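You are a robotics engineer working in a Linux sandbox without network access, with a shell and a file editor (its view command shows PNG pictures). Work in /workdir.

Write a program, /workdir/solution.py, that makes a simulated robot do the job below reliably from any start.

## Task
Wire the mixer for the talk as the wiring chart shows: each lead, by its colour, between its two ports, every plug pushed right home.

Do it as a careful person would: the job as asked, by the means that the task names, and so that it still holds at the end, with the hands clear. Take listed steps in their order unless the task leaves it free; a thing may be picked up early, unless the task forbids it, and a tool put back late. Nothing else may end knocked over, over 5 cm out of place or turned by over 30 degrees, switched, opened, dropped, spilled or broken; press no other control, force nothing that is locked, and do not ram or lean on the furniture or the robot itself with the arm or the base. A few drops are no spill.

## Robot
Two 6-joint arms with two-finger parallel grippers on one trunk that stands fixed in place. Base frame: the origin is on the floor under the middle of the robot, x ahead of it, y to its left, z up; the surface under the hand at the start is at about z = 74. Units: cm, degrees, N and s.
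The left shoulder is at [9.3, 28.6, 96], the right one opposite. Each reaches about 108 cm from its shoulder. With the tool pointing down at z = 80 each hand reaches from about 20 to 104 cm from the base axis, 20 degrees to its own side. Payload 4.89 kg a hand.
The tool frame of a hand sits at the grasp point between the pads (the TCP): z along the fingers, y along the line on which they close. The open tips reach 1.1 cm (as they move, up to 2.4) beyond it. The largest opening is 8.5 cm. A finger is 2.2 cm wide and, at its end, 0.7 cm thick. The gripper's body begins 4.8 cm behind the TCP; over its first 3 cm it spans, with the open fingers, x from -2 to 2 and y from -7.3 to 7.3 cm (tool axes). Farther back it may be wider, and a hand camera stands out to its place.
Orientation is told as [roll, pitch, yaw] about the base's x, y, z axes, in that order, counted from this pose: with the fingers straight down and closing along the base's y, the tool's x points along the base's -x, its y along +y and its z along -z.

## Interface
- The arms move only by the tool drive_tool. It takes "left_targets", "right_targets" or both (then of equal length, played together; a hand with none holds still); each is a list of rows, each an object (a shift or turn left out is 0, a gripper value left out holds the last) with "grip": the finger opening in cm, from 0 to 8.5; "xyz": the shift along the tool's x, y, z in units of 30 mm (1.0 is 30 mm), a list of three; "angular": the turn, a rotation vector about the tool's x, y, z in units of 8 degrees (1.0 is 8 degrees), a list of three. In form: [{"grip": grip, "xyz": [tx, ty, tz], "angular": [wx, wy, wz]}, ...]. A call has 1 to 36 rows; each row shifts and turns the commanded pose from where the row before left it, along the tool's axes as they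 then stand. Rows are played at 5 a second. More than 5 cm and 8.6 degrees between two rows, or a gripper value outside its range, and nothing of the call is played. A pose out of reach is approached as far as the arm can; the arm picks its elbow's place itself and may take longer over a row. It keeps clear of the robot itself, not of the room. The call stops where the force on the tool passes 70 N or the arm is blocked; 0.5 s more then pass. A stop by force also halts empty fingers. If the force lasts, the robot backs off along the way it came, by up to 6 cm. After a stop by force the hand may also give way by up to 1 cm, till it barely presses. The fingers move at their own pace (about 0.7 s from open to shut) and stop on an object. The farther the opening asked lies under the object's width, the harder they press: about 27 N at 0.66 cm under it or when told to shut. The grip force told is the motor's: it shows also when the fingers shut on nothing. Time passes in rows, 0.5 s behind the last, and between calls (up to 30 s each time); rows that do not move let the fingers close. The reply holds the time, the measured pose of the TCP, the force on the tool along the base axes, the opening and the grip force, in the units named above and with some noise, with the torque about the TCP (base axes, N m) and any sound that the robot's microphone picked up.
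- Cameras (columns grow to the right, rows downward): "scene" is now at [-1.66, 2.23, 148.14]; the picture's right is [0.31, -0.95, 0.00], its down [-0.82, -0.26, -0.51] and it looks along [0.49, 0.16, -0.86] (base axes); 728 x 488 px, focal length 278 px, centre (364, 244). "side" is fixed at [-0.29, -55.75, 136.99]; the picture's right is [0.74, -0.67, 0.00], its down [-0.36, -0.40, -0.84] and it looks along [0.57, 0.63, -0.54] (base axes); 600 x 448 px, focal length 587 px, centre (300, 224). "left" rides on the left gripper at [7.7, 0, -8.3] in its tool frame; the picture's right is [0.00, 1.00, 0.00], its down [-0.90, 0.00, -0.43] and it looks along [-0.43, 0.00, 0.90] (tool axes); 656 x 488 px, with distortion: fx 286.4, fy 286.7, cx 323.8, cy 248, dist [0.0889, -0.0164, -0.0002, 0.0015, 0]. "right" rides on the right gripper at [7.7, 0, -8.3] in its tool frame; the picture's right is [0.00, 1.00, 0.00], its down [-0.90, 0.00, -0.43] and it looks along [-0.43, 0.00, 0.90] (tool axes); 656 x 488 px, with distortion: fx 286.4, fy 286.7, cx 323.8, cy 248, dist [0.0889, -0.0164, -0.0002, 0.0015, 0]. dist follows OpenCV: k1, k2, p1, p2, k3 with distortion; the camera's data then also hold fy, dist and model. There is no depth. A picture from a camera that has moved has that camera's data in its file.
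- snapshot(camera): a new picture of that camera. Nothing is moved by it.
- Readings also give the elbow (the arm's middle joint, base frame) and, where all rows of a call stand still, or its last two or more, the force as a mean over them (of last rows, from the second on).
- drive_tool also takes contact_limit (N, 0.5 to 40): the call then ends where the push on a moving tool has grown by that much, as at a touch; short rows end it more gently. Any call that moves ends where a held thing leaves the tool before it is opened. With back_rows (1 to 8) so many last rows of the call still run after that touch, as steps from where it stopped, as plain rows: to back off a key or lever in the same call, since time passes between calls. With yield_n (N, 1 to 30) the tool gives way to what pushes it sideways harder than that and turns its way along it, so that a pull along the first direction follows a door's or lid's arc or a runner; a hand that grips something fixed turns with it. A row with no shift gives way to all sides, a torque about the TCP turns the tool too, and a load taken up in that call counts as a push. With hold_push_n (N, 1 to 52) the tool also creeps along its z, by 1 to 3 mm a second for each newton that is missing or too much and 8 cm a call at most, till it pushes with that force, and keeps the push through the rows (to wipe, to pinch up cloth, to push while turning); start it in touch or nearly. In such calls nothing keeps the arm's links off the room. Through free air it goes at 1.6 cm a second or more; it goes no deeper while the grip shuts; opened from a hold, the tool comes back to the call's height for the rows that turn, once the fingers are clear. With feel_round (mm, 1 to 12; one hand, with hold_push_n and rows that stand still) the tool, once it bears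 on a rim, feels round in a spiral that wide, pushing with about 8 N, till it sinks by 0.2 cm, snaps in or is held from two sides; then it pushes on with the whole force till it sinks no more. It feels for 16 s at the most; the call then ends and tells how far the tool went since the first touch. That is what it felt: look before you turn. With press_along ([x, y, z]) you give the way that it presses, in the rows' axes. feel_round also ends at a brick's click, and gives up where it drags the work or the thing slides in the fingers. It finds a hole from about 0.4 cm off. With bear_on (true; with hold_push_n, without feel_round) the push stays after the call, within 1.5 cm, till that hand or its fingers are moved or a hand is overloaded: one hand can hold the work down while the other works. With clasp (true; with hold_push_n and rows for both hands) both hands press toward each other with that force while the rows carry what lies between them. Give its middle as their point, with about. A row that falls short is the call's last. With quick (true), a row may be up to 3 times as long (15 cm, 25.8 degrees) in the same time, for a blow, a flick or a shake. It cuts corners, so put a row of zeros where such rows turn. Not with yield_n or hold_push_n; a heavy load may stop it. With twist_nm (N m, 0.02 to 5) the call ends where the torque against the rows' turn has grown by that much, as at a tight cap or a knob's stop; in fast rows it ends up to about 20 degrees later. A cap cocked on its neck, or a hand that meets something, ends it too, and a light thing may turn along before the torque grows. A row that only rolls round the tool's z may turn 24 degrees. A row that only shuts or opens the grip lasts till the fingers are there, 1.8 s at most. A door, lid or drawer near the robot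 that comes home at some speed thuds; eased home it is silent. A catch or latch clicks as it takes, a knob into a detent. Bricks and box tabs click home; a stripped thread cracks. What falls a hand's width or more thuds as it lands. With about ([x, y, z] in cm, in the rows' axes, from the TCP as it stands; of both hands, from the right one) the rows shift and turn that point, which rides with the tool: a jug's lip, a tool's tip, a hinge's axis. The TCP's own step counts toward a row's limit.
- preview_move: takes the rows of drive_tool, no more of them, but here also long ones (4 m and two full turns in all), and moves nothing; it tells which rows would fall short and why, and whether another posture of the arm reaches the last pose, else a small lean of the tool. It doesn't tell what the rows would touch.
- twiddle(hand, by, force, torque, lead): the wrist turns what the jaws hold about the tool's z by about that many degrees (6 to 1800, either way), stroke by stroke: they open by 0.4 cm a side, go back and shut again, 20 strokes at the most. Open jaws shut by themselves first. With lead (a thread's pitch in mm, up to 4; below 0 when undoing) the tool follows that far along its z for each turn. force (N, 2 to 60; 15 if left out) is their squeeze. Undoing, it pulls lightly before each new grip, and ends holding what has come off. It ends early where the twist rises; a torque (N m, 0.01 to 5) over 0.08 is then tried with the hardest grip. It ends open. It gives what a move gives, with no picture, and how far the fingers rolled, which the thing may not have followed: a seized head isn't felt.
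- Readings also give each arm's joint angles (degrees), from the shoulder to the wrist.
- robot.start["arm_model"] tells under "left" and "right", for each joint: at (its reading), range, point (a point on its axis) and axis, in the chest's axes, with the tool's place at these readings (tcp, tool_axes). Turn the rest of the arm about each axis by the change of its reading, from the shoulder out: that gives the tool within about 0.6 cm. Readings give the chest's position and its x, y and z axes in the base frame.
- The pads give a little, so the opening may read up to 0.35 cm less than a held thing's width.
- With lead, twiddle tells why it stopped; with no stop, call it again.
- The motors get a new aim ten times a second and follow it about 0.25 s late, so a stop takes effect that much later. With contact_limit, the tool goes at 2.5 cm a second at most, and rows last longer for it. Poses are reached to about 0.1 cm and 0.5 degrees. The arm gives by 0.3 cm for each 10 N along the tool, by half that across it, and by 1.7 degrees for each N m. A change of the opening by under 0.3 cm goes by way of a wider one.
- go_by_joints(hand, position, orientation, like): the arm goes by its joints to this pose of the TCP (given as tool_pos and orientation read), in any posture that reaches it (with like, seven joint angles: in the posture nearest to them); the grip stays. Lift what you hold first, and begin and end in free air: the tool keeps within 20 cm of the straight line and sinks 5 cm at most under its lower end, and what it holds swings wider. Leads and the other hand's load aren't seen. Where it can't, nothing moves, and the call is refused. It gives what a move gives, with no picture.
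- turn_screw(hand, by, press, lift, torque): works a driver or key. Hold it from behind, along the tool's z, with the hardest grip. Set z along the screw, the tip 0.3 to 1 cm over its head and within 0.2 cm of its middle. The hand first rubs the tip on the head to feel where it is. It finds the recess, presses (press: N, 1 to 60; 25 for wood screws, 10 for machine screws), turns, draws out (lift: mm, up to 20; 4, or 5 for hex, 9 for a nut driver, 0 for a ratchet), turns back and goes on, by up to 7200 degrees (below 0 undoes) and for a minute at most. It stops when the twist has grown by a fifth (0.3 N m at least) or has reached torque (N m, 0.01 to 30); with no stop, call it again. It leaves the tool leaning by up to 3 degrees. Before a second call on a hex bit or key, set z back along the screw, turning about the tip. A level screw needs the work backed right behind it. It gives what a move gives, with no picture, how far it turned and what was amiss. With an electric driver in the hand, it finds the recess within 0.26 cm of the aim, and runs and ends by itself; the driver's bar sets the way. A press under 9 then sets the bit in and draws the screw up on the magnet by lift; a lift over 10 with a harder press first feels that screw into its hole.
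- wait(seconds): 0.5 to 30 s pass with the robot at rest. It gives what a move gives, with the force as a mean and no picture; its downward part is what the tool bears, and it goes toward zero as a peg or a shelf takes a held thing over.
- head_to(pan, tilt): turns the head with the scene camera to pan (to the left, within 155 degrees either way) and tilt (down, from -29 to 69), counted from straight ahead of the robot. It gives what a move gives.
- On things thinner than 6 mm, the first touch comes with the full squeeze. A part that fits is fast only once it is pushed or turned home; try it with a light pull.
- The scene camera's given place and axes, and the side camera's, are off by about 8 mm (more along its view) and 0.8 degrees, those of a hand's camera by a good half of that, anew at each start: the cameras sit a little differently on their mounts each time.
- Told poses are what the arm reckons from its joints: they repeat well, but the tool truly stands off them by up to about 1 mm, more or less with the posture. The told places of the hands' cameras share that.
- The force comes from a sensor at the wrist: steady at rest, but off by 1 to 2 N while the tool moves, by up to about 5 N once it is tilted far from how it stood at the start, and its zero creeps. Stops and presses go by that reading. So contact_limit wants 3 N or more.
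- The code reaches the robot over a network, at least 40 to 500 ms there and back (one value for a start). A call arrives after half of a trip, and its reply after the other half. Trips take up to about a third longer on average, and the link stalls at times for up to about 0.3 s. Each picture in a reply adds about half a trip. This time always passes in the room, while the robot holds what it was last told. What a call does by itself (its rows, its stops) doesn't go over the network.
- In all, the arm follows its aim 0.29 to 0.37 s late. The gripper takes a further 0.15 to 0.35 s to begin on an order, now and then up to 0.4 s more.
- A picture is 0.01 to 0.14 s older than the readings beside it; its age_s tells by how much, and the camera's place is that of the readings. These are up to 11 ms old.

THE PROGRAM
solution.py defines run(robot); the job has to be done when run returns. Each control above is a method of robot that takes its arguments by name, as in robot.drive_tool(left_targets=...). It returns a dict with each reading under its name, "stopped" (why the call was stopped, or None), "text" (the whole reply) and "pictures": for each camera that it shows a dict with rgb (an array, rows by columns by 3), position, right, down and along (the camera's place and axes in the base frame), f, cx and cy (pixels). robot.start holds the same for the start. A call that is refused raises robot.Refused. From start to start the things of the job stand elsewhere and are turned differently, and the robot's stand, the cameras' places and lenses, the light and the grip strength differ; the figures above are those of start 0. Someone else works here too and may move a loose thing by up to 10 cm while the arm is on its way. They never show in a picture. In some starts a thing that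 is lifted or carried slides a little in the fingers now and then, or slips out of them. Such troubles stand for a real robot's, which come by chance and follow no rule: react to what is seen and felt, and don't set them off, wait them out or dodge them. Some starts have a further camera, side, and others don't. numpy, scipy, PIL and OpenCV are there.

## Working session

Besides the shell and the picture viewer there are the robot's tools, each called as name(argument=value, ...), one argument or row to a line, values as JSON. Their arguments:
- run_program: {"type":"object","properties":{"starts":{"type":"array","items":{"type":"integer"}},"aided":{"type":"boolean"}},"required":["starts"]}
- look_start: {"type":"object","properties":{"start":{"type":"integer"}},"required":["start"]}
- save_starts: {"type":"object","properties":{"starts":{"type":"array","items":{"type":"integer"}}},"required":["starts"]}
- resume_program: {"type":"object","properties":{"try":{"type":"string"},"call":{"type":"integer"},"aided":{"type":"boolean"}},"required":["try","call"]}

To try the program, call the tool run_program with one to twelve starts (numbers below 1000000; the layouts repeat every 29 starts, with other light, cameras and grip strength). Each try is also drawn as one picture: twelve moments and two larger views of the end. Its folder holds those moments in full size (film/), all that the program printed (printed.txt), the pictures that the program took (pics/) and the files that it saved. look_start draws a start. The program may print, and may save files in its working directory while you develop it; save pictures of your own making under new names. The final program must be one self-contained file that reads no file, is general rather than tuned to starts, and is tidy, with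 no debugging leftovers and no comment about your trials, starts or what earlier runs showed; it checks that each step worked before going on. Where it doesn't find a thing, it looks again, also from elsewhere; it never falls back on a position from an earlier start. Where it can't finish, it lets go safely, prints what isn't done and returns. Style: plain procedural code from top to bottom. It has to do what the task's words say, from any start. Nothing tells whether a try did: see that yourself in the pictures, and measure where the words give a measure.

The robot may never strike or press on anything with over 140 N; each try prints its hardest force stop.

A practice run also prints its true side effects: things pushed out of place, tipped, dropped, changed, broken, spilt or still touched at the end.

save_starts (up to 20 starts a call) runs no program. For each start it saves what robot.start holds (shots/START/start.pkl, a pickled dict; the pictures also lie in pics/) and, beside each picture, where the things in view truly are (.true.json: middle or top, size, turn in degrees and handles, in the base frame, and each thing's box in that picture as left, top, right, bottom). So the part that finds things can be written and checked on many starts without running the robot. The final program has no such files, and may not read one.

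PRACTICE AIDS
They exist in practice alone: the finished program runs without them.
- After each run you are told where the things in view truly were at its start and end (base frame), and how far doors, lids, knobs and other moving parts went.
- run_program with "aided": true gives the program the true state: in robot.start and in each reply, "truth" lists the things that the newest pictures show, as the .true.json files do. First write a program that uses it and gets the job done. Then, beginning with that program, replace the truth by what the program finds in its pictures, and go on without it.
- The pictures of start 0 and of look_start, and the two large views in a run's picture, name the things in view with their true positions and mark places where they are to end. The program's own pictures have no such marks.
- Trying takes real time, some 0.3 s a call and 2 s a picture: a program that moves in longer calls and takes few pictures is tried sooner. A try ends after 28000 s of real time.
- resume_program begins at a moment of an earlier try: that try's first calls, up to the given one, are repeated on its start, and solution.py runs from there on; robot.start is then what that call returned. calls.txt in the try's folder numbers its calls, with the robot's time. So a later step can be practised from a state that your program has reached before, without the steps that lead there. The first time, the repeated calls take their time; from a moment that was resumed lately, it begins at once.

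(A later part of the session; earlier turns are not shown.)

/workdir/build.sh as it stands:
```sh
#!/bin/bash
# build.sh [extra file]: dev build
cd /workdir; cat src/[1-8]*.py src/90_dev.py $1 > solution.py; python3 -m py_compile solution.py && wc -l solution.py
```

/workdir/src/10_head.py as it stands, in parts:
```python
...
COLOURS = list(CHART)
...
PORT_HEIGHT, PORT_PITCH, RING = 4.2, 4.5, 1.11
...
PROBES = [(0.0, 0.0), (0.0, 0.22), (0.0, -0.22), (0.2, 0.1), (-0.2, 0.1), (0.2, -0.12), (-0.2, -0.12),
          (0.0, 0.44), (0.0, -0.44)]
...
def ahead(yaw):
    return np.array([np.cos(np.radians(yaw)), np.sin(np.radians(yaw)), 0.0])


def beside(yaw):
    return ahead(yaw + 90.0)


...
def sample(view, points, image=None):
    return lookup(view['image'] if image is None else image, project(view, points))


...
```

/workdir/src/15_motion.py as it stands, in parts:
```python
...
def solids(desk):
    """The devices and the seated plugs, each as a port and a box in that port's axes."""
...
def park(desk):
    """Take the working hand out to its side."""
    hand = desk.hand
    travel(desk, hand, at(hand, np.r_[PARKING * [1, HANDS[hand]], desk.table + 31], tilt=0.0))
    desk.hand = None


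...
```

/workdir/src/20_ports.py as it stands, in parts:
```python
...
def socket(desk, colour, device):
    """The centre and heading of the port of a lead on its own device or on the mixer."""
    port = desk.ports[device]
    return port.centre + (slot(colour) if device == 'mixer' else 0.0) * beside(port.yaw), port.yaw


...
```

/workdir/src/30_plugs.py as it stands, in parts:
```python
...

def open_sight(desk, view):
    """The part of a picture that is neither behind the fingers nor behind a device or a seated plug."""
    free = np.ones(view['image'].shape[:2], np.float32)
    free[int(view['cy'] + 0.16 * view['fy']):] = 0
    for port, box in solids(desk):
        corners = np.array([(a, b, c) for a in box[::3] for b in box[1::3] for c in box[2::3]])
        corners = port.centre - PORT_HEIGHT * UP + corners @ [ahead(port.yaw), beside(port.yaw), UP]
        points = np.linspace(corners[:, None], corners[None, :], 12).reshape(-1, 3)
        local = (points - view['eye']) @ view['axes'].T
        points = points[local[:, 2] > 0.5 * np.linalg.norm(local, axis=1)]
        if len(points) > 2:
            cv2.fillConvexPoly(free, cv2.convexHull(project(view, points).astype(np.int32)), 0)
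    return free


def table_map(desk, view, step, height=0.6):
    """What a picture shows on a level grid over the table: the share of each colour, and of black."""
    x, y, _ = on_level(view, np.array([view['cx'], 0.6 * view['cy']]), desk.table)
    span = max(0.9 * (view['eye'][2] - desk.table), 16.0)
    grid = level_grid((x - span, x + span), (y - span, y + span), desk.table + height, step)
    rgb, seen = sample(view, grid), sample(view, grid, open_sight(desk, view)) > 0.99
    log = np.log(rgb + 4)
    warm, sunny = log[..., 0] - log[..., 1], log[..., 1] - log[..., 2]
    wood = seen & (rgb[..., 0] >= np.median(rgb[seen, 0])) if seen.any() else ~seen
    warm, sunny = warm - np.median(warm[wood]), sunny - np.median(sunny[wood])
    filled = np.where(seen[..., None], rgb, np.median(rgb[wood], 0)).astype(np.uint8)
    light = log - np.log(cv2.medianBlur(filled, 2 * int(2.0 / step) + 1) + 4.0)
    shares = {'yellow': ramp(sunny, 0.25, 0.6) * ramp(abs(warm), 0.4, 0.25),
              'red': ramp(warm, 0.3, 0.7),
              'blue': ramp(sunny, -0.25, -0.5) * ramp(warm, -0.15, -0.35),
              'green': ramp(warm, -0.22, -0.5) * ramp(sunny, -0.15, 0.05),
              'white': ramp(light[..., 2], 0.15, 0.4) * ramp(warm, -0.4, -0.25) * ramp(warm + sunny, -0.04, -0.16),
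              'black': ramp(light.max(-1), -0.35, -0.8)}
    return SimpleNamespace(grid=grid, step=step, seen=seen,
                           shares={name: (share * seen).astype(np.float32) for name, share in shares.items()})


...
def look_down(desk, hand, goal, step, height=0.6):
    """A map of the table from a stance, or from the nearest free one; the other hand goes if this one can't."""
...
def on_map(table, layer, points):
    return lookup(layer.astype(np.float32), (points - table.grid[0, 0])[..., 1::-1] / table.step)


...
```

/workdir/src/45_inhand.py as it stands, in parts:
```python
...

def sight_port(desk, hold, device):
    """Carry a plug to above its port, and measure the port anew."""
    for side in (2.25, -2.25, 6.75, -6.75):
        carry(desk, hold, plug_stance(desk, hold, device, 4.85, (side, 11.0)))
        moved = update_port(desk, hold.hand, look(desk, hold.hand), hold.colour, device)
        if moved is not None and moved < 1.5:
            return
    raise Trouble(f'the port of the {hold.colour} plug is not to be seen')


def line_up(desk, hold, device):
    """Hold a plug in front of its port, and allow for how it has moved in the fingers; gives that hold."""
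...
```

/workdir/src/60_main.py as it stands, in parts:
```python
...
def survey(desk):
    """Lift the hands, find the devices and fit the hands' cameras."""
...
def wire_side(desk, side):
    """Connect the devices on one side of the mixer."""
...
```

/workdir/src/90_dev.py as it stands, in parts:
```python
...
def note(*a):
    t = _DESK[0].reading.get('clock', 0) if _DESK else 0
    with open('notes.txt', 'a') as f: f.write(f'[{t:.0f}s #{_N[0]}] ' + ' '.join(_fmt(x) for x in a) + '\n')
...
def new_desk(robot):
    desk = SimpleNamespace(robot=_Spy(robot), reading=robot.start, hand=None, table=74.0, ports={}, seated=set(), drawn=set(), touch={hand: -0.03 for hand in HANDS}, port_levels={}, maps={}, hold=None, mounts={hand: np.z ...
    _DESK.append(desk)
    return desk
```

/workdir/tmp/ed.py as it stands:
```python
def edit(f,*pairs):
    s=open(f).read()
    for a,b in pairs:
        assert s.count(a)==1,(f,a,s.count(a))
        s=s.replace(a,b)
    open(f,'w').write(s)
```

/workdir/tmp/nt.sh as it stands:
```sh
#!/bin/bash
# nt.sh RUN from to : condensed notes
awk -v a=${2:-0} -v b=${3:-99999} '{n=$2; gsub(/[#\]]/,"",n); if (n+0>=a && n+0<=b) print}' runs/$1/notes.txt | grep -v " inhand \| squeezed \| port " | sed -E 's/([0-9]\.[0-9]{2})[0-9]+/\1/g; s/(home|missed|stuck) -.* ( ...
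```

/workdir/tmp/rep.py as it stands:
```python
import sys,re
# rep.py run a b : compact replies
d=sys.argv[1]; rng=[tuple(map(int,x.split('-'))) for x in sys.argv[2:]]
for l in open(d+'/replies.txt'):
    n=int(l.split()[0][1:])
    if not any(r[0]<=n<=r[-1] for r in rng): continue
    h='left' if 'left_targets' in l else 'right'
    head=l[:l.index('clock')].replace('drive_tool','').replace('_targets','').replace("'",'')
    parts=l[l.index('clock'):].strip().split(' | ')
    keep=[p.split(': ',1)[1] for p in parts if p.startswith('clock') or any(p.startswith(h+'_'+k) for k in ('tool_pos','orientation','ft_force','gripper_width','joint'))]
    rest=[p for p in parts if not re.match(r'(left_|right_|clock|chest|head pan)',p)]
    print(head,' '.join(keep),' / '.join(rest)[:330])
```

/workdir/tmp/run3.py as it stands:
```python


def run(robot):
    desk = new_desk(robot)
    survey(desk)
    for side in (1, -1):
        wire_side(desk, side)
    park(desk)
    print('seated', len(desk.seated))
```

```bash
cd /workdir && cat > tmp/e1.py <<'EOF'
exec(open('tmp/ed.py').read())
edit('src/30_plugs.py',
('''def open_sight(desk, view):
    """The part of a picture that is neither behind the fingers nor behind a device or a seated plug."""''',
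'''def open_sight(view, boxes):
    """The part of a picture that is neither behind the fingers nor behind one of these boxes."""'''),
('''    for port, box in solids(desk):
        corners''','''    for port, box in boxes:
        corners'''),
('''    rgb, seen = sample(view, grid), sample(view, grid, open_sight(desk, view)) > 0.99
''','''    rgb = sample(view, grid)
    seen = sample(view, grid, open_sight(view, solids(desk) if height < PORT_HEIGHT else [])) > 0.99
'''))
edit('src/45_inhand.py',
('''    sight_port(desk, hold, device)
    aimed = line_up(desk, hold, device)
    for offset in PROBES:
''','''    sight_port(desk, hold, device)
    for count, offset in enumerate(PROBES):
        if count % 3 == 0:
            aimed = line_up(desk, hold, device)
'''))
s=open('src/60_main.py').read()
s+='''

def check_ports(desk):
    """Look at the ports that are thought to be done; one that shows no plug of its colour is to be done again."""
    along, across = np.meshgrid(np.arange(-5.5, 1.5, 0.1), np.arange(-2.0, 2.0, 0.1))
    tables = []
    for colour, device in sorted(desk.seated, key=lambda end: socket(desk, *end)[0][1]):
        centre, yaw = socket(desk, colour, device)
        points = centre + along[..., None] * ahead(yaw) + across[..., None] * beside(yaw)

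        def plugged():
            return any(cv2.blur(on_map(table, table.shares[colour], points), (24, 9)).max() > 0.75 for table in tables if table)

        for back, aside in ((8, 8), (3, 0), (12, -6)):
            if not plugged():
                goal = np.r_[centre[0] - back, centre[1] + aside, desk.table + 28, 0.0, 0.0, 0.0]
                tables.append(look_down(desk, desk.hand or 'right', goal, 0.12, PORT_HEIGHT))
        note('check', colour, device, plugged(), len(tables))
        if not plugged():
            desk.seated.remove((colour, device))


def undone(desk):
    return [(colour, device) for colour in COLOURS for device in (colour, 'mixer') if (colour, device) not in desk.seated]


def job(desk):
    for _ in range(3):
        for side in (1, -1):
            wire_side(desk, side)
        check_ports(desk)
        if not undone(desk):
            break
    park(desk)
'''
open('src/60_main.py','w').write(s)
open('tmp/run3.py','w').write('''

def run(robot):
    desk = new_desk(robot)
    survey(desk)
    job(desk)
    print('seated', len(desk.seated))
''')
EOF
python3 tmp/e1.py; ./build.sh tmp/run3.py
```

```text
1309 solution.py
```

run_program(
  starts=[98,99,101,102,103,104,105,106],
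  aided=true,
)

```text
start 98: the program ran to its end; ended at 1199 s after 636 calls; force stops 0; side effects: none; picture: runs/019_start98/film.png
truly, at the start (base frame, cm): yellow lead middle [42.1, -6.9, 74.3]; yellow plug middle [46.9, 18.9, 74.6], turned -177.0 degrees; yellow plug middle [37.2, -32.7, 74.6], turned -179.0 degrees; red lead middle [28.0, -0.1, 74.3]; red plug middle [30.2, 27.3, 74.7], turned -151.0 degrees; red plug middle [25.9, -27.4, 74.7], turned -77.0 degrees; blue lead middle [50.3, -2.0, 74.3]; blue plug middle [50.2, 25.4, 74.7], turned -157.0 degrees; blue plug middle [50.2, -29.4, 74.7], turned -6.0 degrees; green lead middle [35.9, -13.2, 74.3]; green plug middle [37.2, 14.2, 74.7], turned -173.0 degrees; green plug middle [34.5, -40.6, 74.7], turned -176.0 degrees; white lead middle [39.5, 1.6, 74.3]; white plug middle [38.7, 28.2, 74.6], turned -172.0 degrees; white plug middle [42.7, -24.7, 74.6], turned -34.0 degrees; guest microphone middle [56.0, 15.5, 84.6], turned -94.0 degrees
truly, at the end (base frame, cm): yellow lead middle [40.1, 20.3, 75.9]; yellow plug middle [48.9, 37.6, 78.3], turned 4.0 degrees; yellow plug middle [53.9, 6.2, 78.3], turned -120.0 degrees; red lead middle [41.1, 14.7, 76.0]; red plug middle [54.1, 26.8, 78.3], turned -17.0 degrees; red plug middle [54.8, 1.7, 78.3], turned -150.0 degrees; blue lead middle [40.2, 10.2, 75.9]; blue plug middle [50.4, 15.9, 78.3], turned -30.0 degrees; blue plug middle [54.6, -2.8, 78.3], turned -92.0 degrees; green lead middle [40.5, -16.3, 77.8]; green plug middle [54.5, -7.3, 78.3], turned 88.0 degrees; green plug middle [54.1, -22.0, 78.3], turned 132.0 degrees; white lead middle [42.0, -20.3, 76.6]; white plug middle [53.5, -11.8, 78.3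], turned 88.0 degrees; white plug middle [53.0, -35.5, 78.3], turned -95.0 degrees; label middle [44.8, -80.0, 81.5], turned -90.0 degrees
truly, parts that move: mailer left inner wall turns from 90 (shut) to 0 (open) degrees: 0 at the start, 0 to 0 on the way, 0 at the end
yellow lead: the fingers came down on something at the yellow plug
yellow lead: the fingers came down on something at the yellow plug
yellow lead: the fingers came down on something at the yellow plug
yellow lead: the fingers came down on something at the yellow plug
yellow lead: the fingers came down on something at the yellow plug
yellow lead: the fingers came down on something at the yellow plug
seated 10

start 99: the program ran to its end; ended at 1343 s after 680 calls; force stops 0; side effects: none; picture: runs/019_start99/film.png
truly, at the start (base frame, cm): yellow lead middle [42.4, -13.5, 74.3]; yellow plug middle [43.3, 12.8, 74.6], turned 177.0 degrees; yellow plug middle [46.3, -39.1, 74.6], turned -69.0 degrees; red lead middle [29.2, -3.0, 74.3]; red plug middle [30.9, 22.9, 74.7], turned -151.0 degrees; red plug middle [26.4, -29.6, 74.7], turned -128.0 degrees; blue lead middle [45.0, -22.9, 74.3]; blue plug middle [44.1, 4.5, 74.7], turned 139.0 degrees; blue plug middle [45.8, -50.3, 74.7], turned -6.0 degrees; green lead middle [30.0, -4.9, 74.3]; green plug middle [26.0, 22.1, 74.7], turned -148.0 degrees; green plug middle [33.9, -31.9, 74.7], turned -149.0 degrees; white lead middle [38.0, -24.3, 74.3]; white plug middle [39.1, 2.0, 74.6], turned 173.0 degrees; white plug middle [40.2, -50.7, 74.6], turned -70.0 degrees; video camera middle [54.6, -48.4, 80.3], turned -95.0 degrees
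truly, at the end (base frame, cm): yellow lead middle [32.2, 10.8, 75.7]; yellow plug middle [40.1, 27.4, 78.3], turned 6.0 degrees; yellow plug middle [47.3, -2.9, 78.3], turned 180.0 degrees; red lead middle [34.9, 6.8, 75.5]; red plug middle [48.5, 18.2, 78.3], turned 73.0 degrees; red plug middle [47.8, -7.5, 78.3], turned 123.0 degrees; blue lead middle [37.6, -8.1, 76.7]; blue plug middle [48.1, 6.6, 78.3], turned 92.0 degrees; blue plug middle [47.4, -12.0, 78.3], turned 120.0 degrees; green lead middle [33.5, -23.7, 76.2]; green plug middle [46.9, -16.5, 78.3], turned 84.0 degrees; green plug middle [48.7, -32.1, 78.3], turned 93.0 degrees; white lead middle [35.7, -30.2, 75.7]; white plug middle [45.6, -20.8, 78.3], turned -97.0 degrees; white plug middle [48.4, -45.1, 78.3], turned -141.0 degrees; video camera middle [54.6, -48.4, 80.3], turned -95.0 degrees
blue lead: the blue plug does not lie where it can be taken
blue lead: the blue plug and its cable lie out of reach of the fingers
blue lead: the blue plug does not lie where it can be taken
blue lead: the blue plug and its cable lie out of reach of the fingers
blue lead: the blue plug does not lie where it can be taken
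blue lead: the blue plug and its cable lie out of reach of the fingers
green lead: the fingers came down on something at the green plug
green lead: the green plug and its cable lie out of reach of the fingers
blue lead: the fingers came down on something at the blue plug
blue lead: the blue plug and its cable lie out of reach of the fingers
seated 10

start 101: the program ran to its end; ended at 1622 s after 746 calls; force stops 0; side effects: none; picture: runs/019_start101/film.png
truly, at the start (base frame, cm): yellow lead middle [46.2, 2.6, 74.4]; yellow plug middle [45.9, 28.9, 74.6], turned 177.0 degrees; yellow plug middle [46.2, -23.7, 74.6], turned -89.0 degrees; red lead middle [28.8, -3.9, 74.3]; red plug middle [29.6, 23.5, 74.7], turned -148.0 degrees; red plug middle [27.9, -31.2, 74.7], turned -75.0 degrees; blue lead middle [50.7, 3.3, 74.3]; blue plug middle [51.3, 30.7, 74.7], turned -162.0 degrees; blue plug middle [49.9, -24.1, 74.7], turned -6.0 degrees; green lead middle [46.3, -7.5, 74.3]; green plug middle [48.8, 19.7, 74.7], turned -4.0 degrees; green plug middle [43.7, -34.7, 74.7], turned -113.0 degrees; white lead middle [37.4, -0.2, 74.3]; white plug middle [35.0, 26.3, 74.6], turned -172.0 degrees; white plug middle [39.5, -26.7, 74.6], turned -169.0 degrees; video camera middle [59.7, -34.9, 80.3], turned -97.0 degrees
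truly, at the end (base frame, cm): yellow lead middle [46.3, 23.2, 78.6]; yellow plug middle [49.7, 44.3, 78.3], turned 86.0 degrees; yellow plug middle [54.4, 11.9, 78.3], turned -6.0 degrees; red lead middle [41.5, 19.2, 76.3]; red plug middle [54.8, 32.3, 78.3], turned 25.0 degrees; red plug middle [55.4, 7.5, 78.3], turned 149.0 degrees; blue lead middle [47.2, 11.1, 80.3]; blue plug middle [54.8, 21.9, 78.3], turned -88.0 degrees; blue plug middle [55.4, 3.0, 78.3], turned -137.0 degrees; green lead middle [46.4, -1.0, 77.0]; green plug middle [55.4, -1.5, 78.3], turned -91.0 degrees; green plug middle [52.7, -16.1, 78.3], turned 87.0 degrees; white lead middle [41.2, -19.0, 76.1]; white plug middle [54.6, -6.0, 78.3], turned -90.0 degrees; white plug middle [53.6, -31.4, 78.3], turned -174.0 degrees; label middle [44.8, -75.0, 81.5], turned -90.0 degrees
yellow lead: the yellow plug slipped out of the fingers
yellow lead: the yellow plug does not lie where it can be taken
yellow lead: the fingers came down on something at the yellow plug
green lead: found no way for the green plug
seated 10

start 102: the program crashed; ended at 973 s after 545 calls; force stops 0; side effects: none; picture: runs/019_start102/film.png
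truly, at the start (base frame, cm): yellow lead middle [42.4, 11.6, 74.3]; yellow plug middle [41.5, 37.9, 74.6], turned 174.0 degrees; yellow plug middle [47.0, -14.1, 74.6], turned 10.0 degrees; red lead middle [30.4, 11.1, 74.3]; red plug middle [36.0, 37.6, 74.7], turned -163.0 degrees; red plug middle [24.6, -15.5, 74.7], turned -79.0 degrees; blue lead middle [43.1, -2.2, 74.3]; blue plug middle [45.2, 25.1, 74.7], turned 164.0 degrees; blue plug middle [41.0, -29.5, 74.7], turned -6.0 degrees; green lead middle [30.8, 9.5, 74.3]; green plug middle [31.1, 36.6, 74.7], turned 167.0 degrees; green plug middle [29.3, -17.6, 74.7], turned -12.0 degrees; white lead middle [33.0, -3.7, 74.3]; white plug middle [36.1, 22.7, 74.6], turned 168.0 degrees; white plug middle [29.7, -30.1, 74.6], turned 164.0 degrees; host microphone middle [54.6, 33.1, 84.6], turned -88.0 degrees
truly, at the end (base frame, cm): yellow lead middle [35.4, 25.7, 75.8]; yellow plug middle [45.5, 42.5, 78.3], turned -67.0 degrees; yellow plug middle [48.7, 12.8, 78.3], turned -127.0 degrees; red lead middle [35.8, 20.0, 75.6]; red plug middle [49.0, 32.9, 78.3], turned 73.0 degrees; red plug middle [49.7, 8.2, 78.3], turned 108.0 degrees; blue lead middle [35.2, 13.3, 75.8]; blue plug middle [47.7, 23.4, 78.3], turned 70.0 degrees; blue plug middle [49.7, 3.7, 78.3], turned 88.0 degrees; green lead middle [30.3, 9.6, 74.3]; green plug middle [31.1, 36.7, 74.7], turned -71.0 degrees; green plug middle [28.6, -17.4, 74.7], turned 169.0 degrees; white lead middle [30.0, -29.1, 75.6]; white plug middle [31.3, -10.7, 74.8], turned -33.0 degrees; white plug middle [47.5, -30.2, 78.3], turned 124.0 degrees; guest microphone middle [53.4, 23.1, 84.6], turned -93.0 degrees
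yellow lead: the yellow plug did not go home
red lead: the fingers came down on something at the red plug
green lead: the fingers did not shut on the green lead alone
green lead: the right hand has no way to [36.0, 4.0, 102.0]
green lead: the right hand has no way to [36.0, -18.0, 102.0]
green lead: the right hand has no way to [36.0, -18.0, 102.0]
green lead: the right hand has no way to [36.0, -18.0, 102.0]
green lead: the right hand has no way to [36.0, -18.0, 102.0]
white lead: the right hand has no way to [36.0, -18.0, 102.0]
white lead: the right hand has no way to [36.0, -18.0, 102.0]
white lead: the right hand has no way to [36.0, -18.0, 102.0]
white lead: the right hand has no way to [36.0, -18.0, 102.0]
white lead: the right hand has no way to [36.0, -18.0, 102.0]
white lead: the right hand has no way to [36.0, -18.0, 102.0]
green lead: the right hand has no way to [36.0, -18.0, 102.0]
green lead: the right hand has no way to [36.0, -18.0, 102.0]
green lead: the right hand has no way to [36.0, -18.0, 102.0]
green lead: the right hand has no way to [36.0, -18.0, 102.0]
green lead: the right hand has no way to [36.0, -18.0, 102.0]
green lead: the right hand has no way to [36.0, -18.0, 102.0]
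Traceback (most recent call last):
  File "solution.py", line 1308, in run
    job(desk)
    ~~~^^^^^^
  File "solution.py", line 1265, in job
    check_ports(desk)
    ~~~~~~~~~~~^^^^^^
  File "solution.py", line 1251, in check_ports
    tables.append(look_down(desk, desk.hand or 'right', goal, 0.12, PORT_HEIGHT))
                  ~~~~~~~~~^^^^^^^^^^^^^^^^^^^^^^^^^^^^^^^^^^^^^^^^^^^^^^^^^^^^^
  File "solution.py", line 675, in look_down
    travel(desk, hand, place, WIDE)
    ~~~~~~^^^^^^^^^^^^^^^^^^^^^^^^^
  File "solution.py", line 294, in travel
    raise Trouble(f'the {hand} hand has no way to {goal[:3].round().tolist()}')
<run_path>.Trouble: the right hand has no way to [41.0, -22.0, 102.0]

start 103: the program ran to its end; ended at 971 s after 537 calls; force stops 0; side effects: none; picture: runs/019_start103/film.png
truly, at the start (base frame, cm): yellow lead middle [44.5, 2.2, 74.3]; yellow plug middle [42.8, 28.5, 74.6], turned 5.0 degrees; yellow plug middle [45.5, -24.1, 74.6], turned 173.0 degrees; red lead middle [30.2, 4.4, 74.3]; red plug middle [33.4, 31.6, 74.7], turned -153.0 degrees; red plug middle [27.1, -22.9, 74.7], turned -79.0 degrees; blue lead middle [48.9, -16.1, 74.3]; blue plug middle [51.7, 11.2, 74.7], turned 99.0 degrees; blue plug middle [46.0, -43.3, 74.7], turned 51.0 degrees; green lead middle [37.4, -14.5, 74.3]; green plug middle [36.6, 12.9, 74.7], turned -168.0 degrees; green plug middle [38.0, -41.9, 74.7], turned -170.0 degrees; white lead middle [44.6, -3.6, 74.3]; white plug middle [48.8, 22.6, 74.6], turned 180.0 degrees; white plug middle [40.8, -29.9, 74.6], turned -106.0 degrees; guest microphone middle [61.0, 12.0, 84.6], turned -90.0 degrees
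truly, at the end (base frame, cm): yellow lead middle [42.2, 16.8, 75.7]; yellow plug middle [54.4, 33.4, 78.3], turned 52.0 degrees; yellow plug middle [51.9, 1.2, 78.3], turned -100.0 degrees; red lead middle [39.4, 9.3, 75.8]; red plug middle [52.3, 22.4, 78.3], turned -25.0 degrees; red plug middle [53.3, -3.2, 78.3], turned 142.0 degrees; blue lead middle [40.9, 0.4, 75.7]; blue plug middle [55.4, 12.0, 78.3], turned 32.0 degrees; blue plug middle [53.8, -7.7, 78.3], turned -171.0 degrees; green lead middle [40.6, -21.9, 76.0]; green plug middle [54.3, -12.2, 78.3], turned 95.0 degrees; green plug middle [55.5, -27.0, 78.3], turned -177.0 degrees; white lead middle [40.1, -30.3, 76.4]; white plug middle [53.9, -16.7, 78.3], turned 96.0 degrees; white plug middle [52.0, -40.4, 78.3], turned -137.0 degrees; label middle [44.8, -85.0, 81.5], turned -90.0 degrees
seated 10

start 104: the program ran to its end; ended at 1079 s after 599 calls; force stops 0; side effects: none; picture: runs/019_start104/film.png
truly, at the start (base frame, cm): yellow lead middle [47.9, 2.0, 74.3]; yellow plug middle [50.4, 28.1, 74.6], turned -178.0 degrees; yellow plug middle [44.7, -24.0, 74.6], turned 142.0 degrees; red lead middle [39.0, 2.8, 74.3]; red plug middle [43.4, 29.9, 74.7], turned -156.0 degrees; red plug middle [34.6, -24.2, 74.7], turned -82.0 degrees; blue lead middle [54.9, -1.7, 74.3]; blue plug middle [55.0, 25.7, 74.7], turned -159.0 degrees; blue plug middle [54.6, -29.1, 74.7], turned -5.0 degrees; green lead middle [42.8, -15.3, 74.3]; green plug middle [43.5, 12.1, 74.7], turned -179.0 degrees; green plug middle [41.9, -42.7, 74.7], turned -178.0 degrees; white lead middle [48.9, -17.4, 74.3]; white plug middle [44.8, 8.6, 74.6], turned -173.0 degrees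; white plug middle [50.4, -43.6, 74.6], turned -172.0 degrees; guest microphone middle [66.0, 12.0, 84.6], turned -90.0 degrees
truly, at the end (base frame, cm): yellow lead middle [45.7, 17.4, 76.1]; yellow plug middle [56.3, 33.1, 78.3], turned 29.0 degrees; yellow plug middle [56.3, 1.7, 78.3], turned -129.0 degrees; red lead middle [44.2, 9.6, 75.7]; red plug middle [57.3, 22.7, 78.3], turned -70.0 degrees; red plug middle [57.9, -2.7, 78.3], turned 127.0 degrees; blue lead middle [45.6, 1.6, 75.7]; blue plug middle [60.4, 12.0, 78.3], turned -75.0 degrees; blue plug middle [58.4, -7.2, 78.3], turned -84.0 degrees; green lead middle [47.1, -18.9, 76.0]; green plug middle [58.9, -11.6, 78.3], turned 96.0 degrees; green plug middle [60.4, -27.0, 78.3], turned 171.0 degrees; white lead middle [49.2, -25.8, 76.7]; white plug middle [58.6, -16.2, 78.3], turned -154.0 degrees; white plug middle [58.6, -41.3, 78.3], turned -178.0 degrees; label middle [49.8, -85.0, 81.5], turned -90.0 degrees
white lead: the fingers came down on something at the white plug
white lead: the fingers came down on something at the white plug
seated 10

start 105: the program ran to its end; ended at 1177 s after 622 calls; force stops 0; side effects: none; picture: runs/019_start105/film.png
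truly, at the start (base frame, cm): yellow lead middle [51.2, 12.6, 74.3]; yellow plug middle [53.8, 38.9, 74.6], turned 170.0 degrees; yellow plug middle [48.5, -13.6, 74.6], turned 2.0 degrees; red lead middle [37.3, 15.6, 74.3]; red plug middle [34.1, 42.8, 74.7], turned 6.0 degrees; red plug middle [40.2, -11.6, 74.7], turned -83.0 degrees; blue lead middle [54.3, 2.3, 74.3]; blue plug middle [54.0, 29.7, 74.7], turned -158.0 degrees; blue plug middle [54.4, -25.1, 74.7], turned -4.0 degrees; green lead middle [39.4, 4.0, 74.3]; green plug middle [41.2, 31.3, 74.7], turned -156.0 degrees; green plug middle [37.3, -23.3, 74.7], turned -168.0 degrees; white lead middle [44.9, -6.2, 74.3]; white plug middle [44.9, 20.4, 74.6], turned -177.0 degrees; white plug middle [44.7, -32.8, 74.6], turned -174.0 degrees; host microphone middle [62.9, 32.8, 84.6], turned -87.0 degrees
truly, at the end (base frame, cm): yellow lead middle [45.4, 27.1, 75.8]; yellow plug middle [56.4, 42.7, 78.3], turned -39.0 degrees; yellow plug middle [57.3, 11.9, 78.3], turned -89.0 degrees; red lead middle [44.2, 19.8, 75.8]; red plug middle [57.3, 32.4, 78.3], turned 52.0 degrees; red plug middle [58.5, 7.4, 78.3], turned 172.0 degrees; blue lead middle [46.3, 8.5, 76.2]; blue plug middle [58.9, 21.3, 78.3], turned -82.0 degrees; blue plug middle [58.6, 2.9, 78.3], turned 129.0 degrees; green lead middle [45.0, -10.3, 75.9]; green plug middle [58.8, -1.6, 78.3], turned -87.0 degrees; green plug middle [60.3, -17.4, 78.3], turned -159.0 degrees; white lead middle [46.0, -19.9, 76.1]; white plug middle [58.2, -6.1, 78.3], turned -88.0 degrees; white plug middle [59.6, -31.0, 78.3], turned -121.0 degrees; label middle [49.8, -75.0, 81.5], turned -90.0 degrees
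blue lead: the blue plug does not lie where it can be taken
blue lead: the blue plug and its cable lie out of reach of the fingers
blue lead: the blue plug does not lie where it can be taken
blue lead: the blue plug and its cable lie out of reach of the fingers
blue lead: the blue plug does not lie where it can be taken
blue lead: the blue plug and its cable lie out of reach of the fingers
seated 10

start 106: the program ran to its end; ended at 1008 s after 545 calls; force stops 0; side effects: none; picture: runs/019_start106/film.png
truly, at the start (base frame, cm): yellow lead middle [50.2, 4.3, 74.4]; yellow plug middle [50.4, 30.5, 74.6], turned 1.0 degrees; yellow plug middle [45.2, -21.3, 74.6], turned 164.0 degrees; red lead middle [34.7, -0.4, 74.3]; red plug middle [37.4, 26.9, 74.7], turned -152.0 degrees; red plug middle [32.0, -27.6, 74.7], turned -78.0 degrees; blue lead middle [53.4, -10.2, 74.3]; blue plug middle [56.3, 17.1, 74.7], turned -155.0 degrees; blue plug middle [50.4, -37.4, 74.7], turned -17.0 degrees; green lead middle [41.0, -11.4, 74.3]; green plug middle [43.3, 15.9, 74.7], turned -175.0 degrees; green plug middle [38.7, -38.7, 74.7], turned -178.0 degrees; white lead middle [46.2, -1.3, 74.3]; white plug middle [45.9, 25.3, 74.6], turned 146.0 degrees; white plug middle [46.4, -27.9, 74.6], turned 25.0 degrees; guest microphone middle [64.2, 15.6, 84.6], turned -96.0 degrees
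truly, at the end (base frame, cm): yellow lead middle [46.9, 21.0, 75.8]; yellow plug middle [58.9, 37.5, 78.3], turned -86.0 degrees; yellow plug middle [57.1, 6.4, 78.3], turned -92.0 degrees; red lead middle [44.5, 15.6, 75.9]; red plug middle [58.0, 28.0, 78.3], turned -85.0 degrees; red plug middle [57.9, 1.9, 78.3], turned 162.0 degrees; blue lead middle [44.4, 5.3, 75.8]; blue plug middle [58.7, 16.2, 78.3], turned -25.0 degrees; blue plug middle [57.7, -2.6, 78.3], turned -172.0 degrees; green lead middle [44.1, -15.3, 76.0]; green plug middle [57.5, -7.1, 78.3], turned 87.0 degrees; green plug middle [59.2, -22.5, 78.3], turned -98.0 degrees; white lead middle [44.3, -24.6, 76.4]; white plug middle [56.6, -11.6, 78.3], turned 88.0 degrees; white plug middle [57.9, -35.3, 78.3], turned -120.0 degrees; label middle [49.8, -80.0, 81.5], turned -90.0 degrees
seated 10
```

```bash
cd /workdir; tmp/nt.sh 019_start102 46 600 | grep -v "has no way" | cut -c1-200; python3 tmp/rep.py runs/019_start102 536-545 | sed 's/right joints allow a turn about the tool.s z of: \[[^]]*\]//' | cut -c1-260
```

```text
[100s #49] search yellow [([46.9, -14.0], -66, 1.13), ([41.4, 37.8], 90, 1.04)]
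[100s #49] search red [([24.8, -14.3], -102, 1.18), ([36.0, 36.4], 88, 1.09)]
[100s #49] search blue [([45.0, 23.8], 86, 1.15), ([41.0, -28.5], -93, 1.09)]
[100s #49] search blue [([45.0, 23.8], 86, 1.15), ([41.0, -28.5], -93, 1.09)]
[106s #51] inspect blue [45.07, 24.08, 74.68] 85.5 1.16 clean True 0.0
[106s #51] shift blue [45.07, 24.08, 74.68] 85.5 to [38.74, 20.07, 74.68] 85.5
[123s #58] pick blue left [44.31, 23.94, 76.96, 85.5, 0.0, -19.0] above -0.15 gap -0.09 width 1.43 F [0.2, -0.1, 0.5] 11.6 hold [-0.15, -0.0, 2.2]
[147s #67] inspect blue [38.49, 22.52, 74.68] 109.5 1.17 clean True 0.0
[162s #74] pick blue left [38.73, 21.85, 76.72, 109.5, 15.0, 0.0] above -0.08 gap -0.02 width 1.4 F [-0.2, -0.8, -0.9] 14.1 hold [-0.13, -0.0, 2.02]
[198s #101] blue blue (0.0, 0.0) home .. -0.30:10(1,7) -0.16 SNAP 11
[215s #111] search yellow [([45.6, -13.2], -57, 1.16), ([41.5, 37.8], 90, 1.05)]
[219s #113] inspect yellow [41.49, 37.75, 74.68] 91.5 1.10 clean True 0.0
[234s #120] pick yellow left [41.51, 36.99, 76.72, 91.5, 15.0, 0.0] above -0.05 gap 0.01 width 1.11 F [-0.6, -0.8, -0.9] 18.1 hold [-0.15, -0.0, 2.18]
[259s #134] yellow yellow (0.0, 0.0) missed .. -0.62:7(0,1)
[268s #143] yellow yellow (0.0, 0.22) missed .. -0.65:7(-0,2)
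[274s #150] yellow yellow (0.0, -0.22) missed .. -0.97:6(1,0)[-0.00,-0.01]
[288s #161] yellow yellow (0.2, 0.1) missed .. -0.68:8(-0,2)
[295s #168] yellow yellow (-0.2, 0.1) missed .. -1.02:6(1,1)[0.04,0.03]
[303s #176] yellow yellow (0.2, -0.12) missed .. -0.92:9(-0,3)[-0.06,0.05]
[315s #185] yellow yellow (-0.2, -0.12) missed .. -0.96:6(2,3)[0.12,0.03]
[322s #192] yellow yellow (0.0, 0.44) missed .. -1.07:10(-0,1)[-0.02,-0.04]
[329s #199] yellow yellow (0.0, -0.44) missed .. -1.06:10(0,2)[-0.01,0.01]
[330s #200] TROUBLE yellow yellow the yellow plug did not go home
[354s #209] search yellow [([40.9, -1.1], -60, 1.19), ([42.3, 46.1], 27, 1.17)]
[356s #211] inspect yellow [42.26, 46.2, 74.68] 25.5 1.21 clean True 0.0
[371s #218] pick yellow left [41.58, 45.88, 76.72, 25.5, 15.0, 0.0] above -0.02 gap 0.04 width 1.19 F [0.3, -0.9, 0.5] 17.1 hold [-0.12, -0.0, 2.2]
[401s #238] yellow yellow (0.0, 0.0) home .. -0.30:12(-0,6) 0.01 SNAP 10
[416s #247] search red [([24.8, -14.3], -100, 1.2), ([36.1, 36.4], 88, 1.01)]
[420s #249] inspect red [35.99, 36.48, 74.68] 90.0 1.10 clean False 0.94
[420s #249] shift red [35.99, 36.48, 74.68] 90.0 to [40.49, 36.48, 74.68] 90.0
[429s #253] above 0.92
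[429s #253] TROUBLE red red the fingers came down on something at the red plug
[444s #260] search red [([24.8, -14.5], -100, 1.2), ([36.2, 36.4], 88, 1.03)]
[451s #264] drag red [36.03, 30.63, 74.3] 81.93 -5.8 [-6.36, -7.7, -0.51]
[467s #271] pick red left [36.03, 30.63, 76.52, 81.93, 0.0, 0.0] above 0.01 gap 0.07 width 0.32 F [-1.1, -0.5, -0.6] 38.7 hold [0.07, -0.0, 2.24]
[488s #280] search red [([24.1, -17.1], -56, 1.21), ([34.3, 29.1], 86, 1.08)]
[492s #282] inspect red [34.35, 29.4, 74.68] 87.0 1.21 clean False 0.38
[492s #282] shift red [34.35, 29.4, 74.68] 87.0 to [38.84, 29.16, 74.68] 87.0
[506s #289] pick red left [34.3, 28.4, 76.52, 87.0, 0.0, 0.0] above -0.03 gap 0.03 width 1.4 F [-1.0, -0.7, 0.1] 9.0 hold [-1.01, 0.0, 1.7]
[530s #299] inspect red [38.9, 29.44, 74.68] 84.0 1.13 clean True 0.0
[543s #306] pick red left [38.83, 28.72, 76.72, 84.0, 15.0, 0.0] above -0.01 gap 0.05 width 1.4 F [-1.0, -1.2, -0.8] 10.1 hold [-0.22, 0.0, 2.03]
[580s #334] red red (0.0, 0.0) home .. -0.27:10(-1,6) -0.11 SNAP 9
[592s #341] search yellow [([40.6, -0.4], -50, 1.18)]
[596s #343] inspect yellow [40.5, -0.34, 74.68] -49.5 1.19 clean False 0.72
[596s #343] shift yellow [40.5, -0.34, 74.68] -49.5 to [42.78, 1.61, 74.68] -49.5
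[609s #350] pick yellow left [40.37, -0.18, 76.52, -49.5, 0.0, 0.0] above 0.38 gap 0.44 width 1.16 F [-0.7, -0.5, 0.1] 11.7 hold [-0.21, 0.0, 2.17]
[630s #359] inspect yellow [42.46, 1.53, 74.68] -39.0 1.23 clean True 0.0
[644s #366] pick yellow left [41.87, 2.01, 76.72, -39.0, 15.0, 0.0] above 0.01 gap 0.07 width 1.11 F [-0.5, -0.1, 0.2] 14.2 hold [-0.23, 0.0, 2.12]
[676s #386] yellow mixer (0.0, 0.0) home .. -0.36:12(-1,7) -0.05 SNAP 9
[690s #394] search red [([26.9, -6.6], -104, 1.21)]
[694s #396] inspect red [26.83, -6.93, 74.68] -103.5 1.20 clean True 0.0
[709s #403] pick red left [27.0, -6.23, 76.72, -103.5, 15.0, 0.0] above -0.01 gap 0.05 width 1.4 F [-1.0, 0.1, 0.4] 10.5 hold [-0.18, -0.0, 2.01]
[752s #431] red mixer (0.0, 0.0) home .. -0.19:9(2,6) -0.12 SNAP 9
[767s #440] search blue [([41.6, -9.9], -68, 1.11)]
[776s #443] inspect blue [41.72, -10.01, 74.68] -67.5 1.19 clean True 0.0
[790s #450] pick blue right [41.44, -9.35, 76.72, -67.5, 15.0, 0.0] above -0.06 gap -0.0 width 1.4 F [0.9, -1.5, 0.1] 9.9 hold [-0.18, 0.0, 2.08]
[830s #478] blue mixer (0.0, 0.0) home .. -0.18:9(1,4) -0.03 SNAP 12
[846s #487] search green [([29.5, -16.3], -100, 1.16), ([31.0, 35.8], 81, 1.15)]
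[846s #487] search white [([35.9, 22.4], 84, 1.08), ([29.9, -30.0], -98, 1.07)]
[846s #487] search white [([35.9, 22.4], 84, 1.08), ([29.9, -30.0], -98, 1.07)]
[851s #489] inspect white [29.71, -29.95, 74.68] -96.0 1.07 clean True 0.0
[865s #496] pick white right [29.79, -29.19, 76.72, -96.0, 15.0, 0.0] above -0.03 gap 0.03 width 1.11 F [0.2, -1.3, -0.1] 11.0 hold [-0.19, 0.0, 2.22]
[884s #499] drawn out [26.29, -58.42, 92.17, -90.23, 15.2, -0.1] None [26.4, -58.43, 92.26, -90.17, 15.4, 0.1]
[921s #519] white white (0.0, 0.0) home .. -0.24:12(1,8) 0.01 SNAP 9
[936s #528] search green [([29.5, -16.3], -100, 1.18), ([30.9, 35.7], 81, 1.16)]
[941s #530] inspect green [29.44, -16.56, 74.68] -100.5 1.21 clean False 0.33
[941s #530] shift green [29.44, -16.56, 74.68] -100.5 to [25.02, -15.74, 74.68] -100.5
[955s #537] pick green right [29.48, -16.37, 76.52, -100.5, 0.0, 0.0] above 0.18 gap 0.44 width 1.27 F [2.1, -2.3, 13.6] 7.4 hold [-0.31, -0.0, 2.65]
[956s #538] TROUBLE green green the fingers did not shut on the green lead alone
#536  {right: 2}  953.1 [29.46, -16.3, 76.93] [-0.3, -0.1, -100.4] [-0.3, -0.9, -0.6] 1.76 [24.9, 10.9, 0.0, 147.9, 158.5, 89.9, 125.3] 
#537  {right: 2}  954.6 [29.69, -16.29, 77.43] [0.2, 0.0, -100.4] [2.1, -2.3, 13.6] 1.27 [24.9, 9.9, 0.0, 147.7, 157.7, 90.1, 125.3] 
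#538  {right: 2, contact_limit: 5.0}  956.1 [29.61, -16.31, 77.56] [0.2, 0.3, -100.4] [0.6, -2.3, 7.2] 1.16 [24.8, 9.5, 0.0, 147.9, 157.7, 89.9, 125.2] 
#539  {right: 1}  957.7 [29.54, -16.31, 77.5] [-0.4, 0.3, -100.4] [-0.8, 0.4, 2.3] 1.11 [24.4, 9.5, 0.0, 147.9, 157.2, 89.5, 124.9] 
#540  {right: 2}  959.2 [29.41, -16.34, 77.4] [-0.4, -0.1, -100.4] [-0.3, -1.3, -0.3] 2.24 [24.9, 9.8, 0.0, 147.7, 157.1, 89.9, 125.3] 
#541  {right: 8, contact_limit: 4.0}  965.4 [29.41, -16.39, 91.1] [-0.4, -0.1, -100.4] [-0.4, -0.8, -0.6] 2.24 [24.8, -14.1, 0.0, 138.0, 123.5, 89.9, 125.2] 
#542  {right: 15}  969.2 [36.27, -18.17, 102.04] [0.4, -0.2, -0.3] [-0.6, -1.1, -0.7] 8.53 [17.7, -16.1, 0.0, 121.8, 106.0, 89.7, 17.9] 
#544  {right: 10}  972.5 [41.13, 25.78, 101.9] [-0.6, -0.2, 0.1] [-0.4, -1.7, -0.3] 8.53 [52.7, 38.2, 0.0, 56.6, 94.5, 90.5, 52.6] 
```

```bash
cd /workdir && tmp/nt.sh 019_start98 46 300 | cut -c1-200
```

```text
[90s #46] calibrate left [0.18, -0.22, -0.35] [0.37, -0.02, -0.28] z 78.24 n {'mixer': 39, 'yellow': 4, 'red': 5, 'blue': 5, 'green': 6, 'white': 2} res 0.08 0.33
[90s #46] {'mixer': ([55.19, -2.89], -2.1), 'yellow': ([50.57, 37.57], -1.0), 'red': ([54.75, 26.86], 8.0), 'blue': ([51.0, 15.82], -3.5), 'green': ([54.56, -21.97], -0.5), 'white': ([54.31, -35.63], 
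[98s #50] search yellow [([37.2, -32.6], -94, 1.17), ([46.7, 18.8], 81, 1.12)]
[98s #50] search red [([26.1, -26.3], -94, 1.16), ([30.1, 26.1], 86, 1.12)]
[98s #50] search blue [([50.2, -28.3], -88, 1.09), ([50.2, 24.3], 88, 1.06)]
[98s #50] search blue [([50.2, -28.3], -88, 1.09), ([50.2, 24.3], 88, 1.06)]
[106s #52] inspect blue [50.13, 24.42, 74.64] 90.0 1.15 clean True 0.0
[106s #52] shift blue [50.13, 24.42, 74.64] 90.0 to [45.63, 25.92, 74.64] 90.0
[120s #59] pick blue left [49.78, 24.22, 76.74, 90.0, 0.0, -10.0] above -0.09 gap -0.03 width 1.45 F [0.6, 0.3, 0.6] 7.2 hold [-0.22, 0.0, 1.98]
[141s #68] inspect blue [45.55, 25.99, 74.64] 90.0 1.12 clean True 0.0
[155s #75] pick blue left [45.55, 25.27, 76.68, 90.0, 15.0, 0.0] above -0.07 gap -0.01 width 1.39 F [0.0, 1.2, 0.2] 6.0 hold [-0.23, -0.0, 2.06]
[192s #103] blue blue (0.0, 0.0) home .. -0.26:9(0,6) -0.10 SNAP 11
[207s #112] search yellow [([37.2, -32.6], -96, 1.15), ([46.8, 18.6], 80, 1.05)]
[212s #114] inspect yellow [46.84, 18.89, 74.64] 79.5 1.10 clean False 0.34
[212s #114] shift yellow [46.84, 18.89, 74.64] 79.5 to [42.97, 22.66, 74.64] 79.5
[227s #121] pick yellow left [46.58, 19.55, 76.72, 79.5, 0.0, -10.0] above -0.04 gap 0.02 width 1.16 F [0.5, 0.1, 0.7] 8.8 hold [0.49, 0.0, 2.12]
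[250s #130] inspect yellow [43.06, 22.75, 74.64] 78.0 1.23 clean True 0.0
[264s #137] pick yellow left [42.9, 22.01, 76.68, 78.0, 15.0, 0.0] above -0.01 gap 0.05 width 1.12 F [0.6, 0.9, -0.1] 6.8 hold [-0.18, 0.0, 2.19]
[298s #157] yellow yellow (0.0, 0.0) home .. -0.18:9(-1,6) -0.11 SNAP 11
[314s #166] search red [([26.0, -26.3], -94, 1.17), ([30.1, 26.1], 86, 1.11)]
[318s #168] inspect red [30.03, 26.28, 74.64] 87.0 1.12 clean True 0.0
[331s #175] pick red left [29.99, 25.56, 76.68, 87.0, 15.0, 0.0] above -0.02 gap 0.04 width 1.39 F [0.9, 1.2, 0.0] 6.6 hold [-0.21, 0.0, 2.08]
[373s #204] red red (0.0, 0.0) home .. -0.17:9(-0,4) -0.08 SNAP 13
[386s #212] search yellow [([38.1, -4.6], -90, 1.08)]
[391s #214] inspect yellow [38.11, -4.55, 74.64] -91.5 1.09 clean False 1.20
[391s #214] shift yellow [38.11, -4.55, 74.64] -91.5 to [44.11, -4.7, 74.64] -91.5
[400s #218] above 0.74
[400s #218] TROUBLE yellow mixer the fingers came down on something at the yellow plug
[413s #223] search yellow [([38.1, -4.6], -90, 1.11)]
[418s #227] drag yellow [38.66, 6.83, 74.26] 86.12 -31.45 [-6.02, 7.98, -0.27]
[428s #231] above 0.32
[428s #231] TROUBLE yellow mixer the fingers came down on something at the yellow plug
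[441s #236] search yellow [([38.1, -4.7], -90, 1.11)]
[446s #238] inspect yellow [38.13, -4.56, 74.64] -91.5 1.11 clean False 1.25
[446s #238] shift yellow [38.13, -4.56, 74.64] -91.5 to [44.13, -4.72, 74.64] -91.5
[455s #242] above 0.71
[455s #242] TROUBLE yellow mixer the fingers came down on something at the yellow plug
[467s #247] search yellow [([38.2, -4.7], -90, 1.09)]
[472s #251] drag yellow [38.71, 6.33, 74.26] 86.18 -36.02 [-6.03, 7.98, -0.28]
[483s #255] above 0.34
[483s #255] TROUBLE yellow mixer the fingers came down on something at the yellow plug
[495s #260] search yellow [([38.1, -4.7], -90, 1.04)]
[500s #262] inspect yellow [38.18, -4.63, 74.64] -90.0 1.08 clean False 1.34
[500s #262] shift yellow [38.18, -4.63, 74.64] -90.0 to [42.68, -3.13, 74.64] -90.0
[509s #266] above 0.71
[509s #266] TROUBLE yellow mixer the fingers came down on something at the yellow plug
[521s #271] search yellow [([38.0, -4.6], -92, 1.05)]
[526s #275] drag yellow [38.71, 6.12, 74.26] 85.87 -37.21 [-5.92, 8.05, -0.29]
[537s #279] above 0.35
[537s #279] TROUBLE yellow mixer the fingers came down on something at the yellow plug
[552s #286] search red [([28.0, -13.3], -102, 1.22)]
[562s #289] inspect red [27.75, -13.59, 74.64] -102.0 1.22 clean True 0.0
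[576s #296] pick red right [27.9, -12.88, 76.68, -102.0, 15.0, 0.0] above -0.03 gap 0.03 width 1.39 F [1.1, 0.4, 1.4] 6.0 hold [-0.15, 0.0, 2.03]
```

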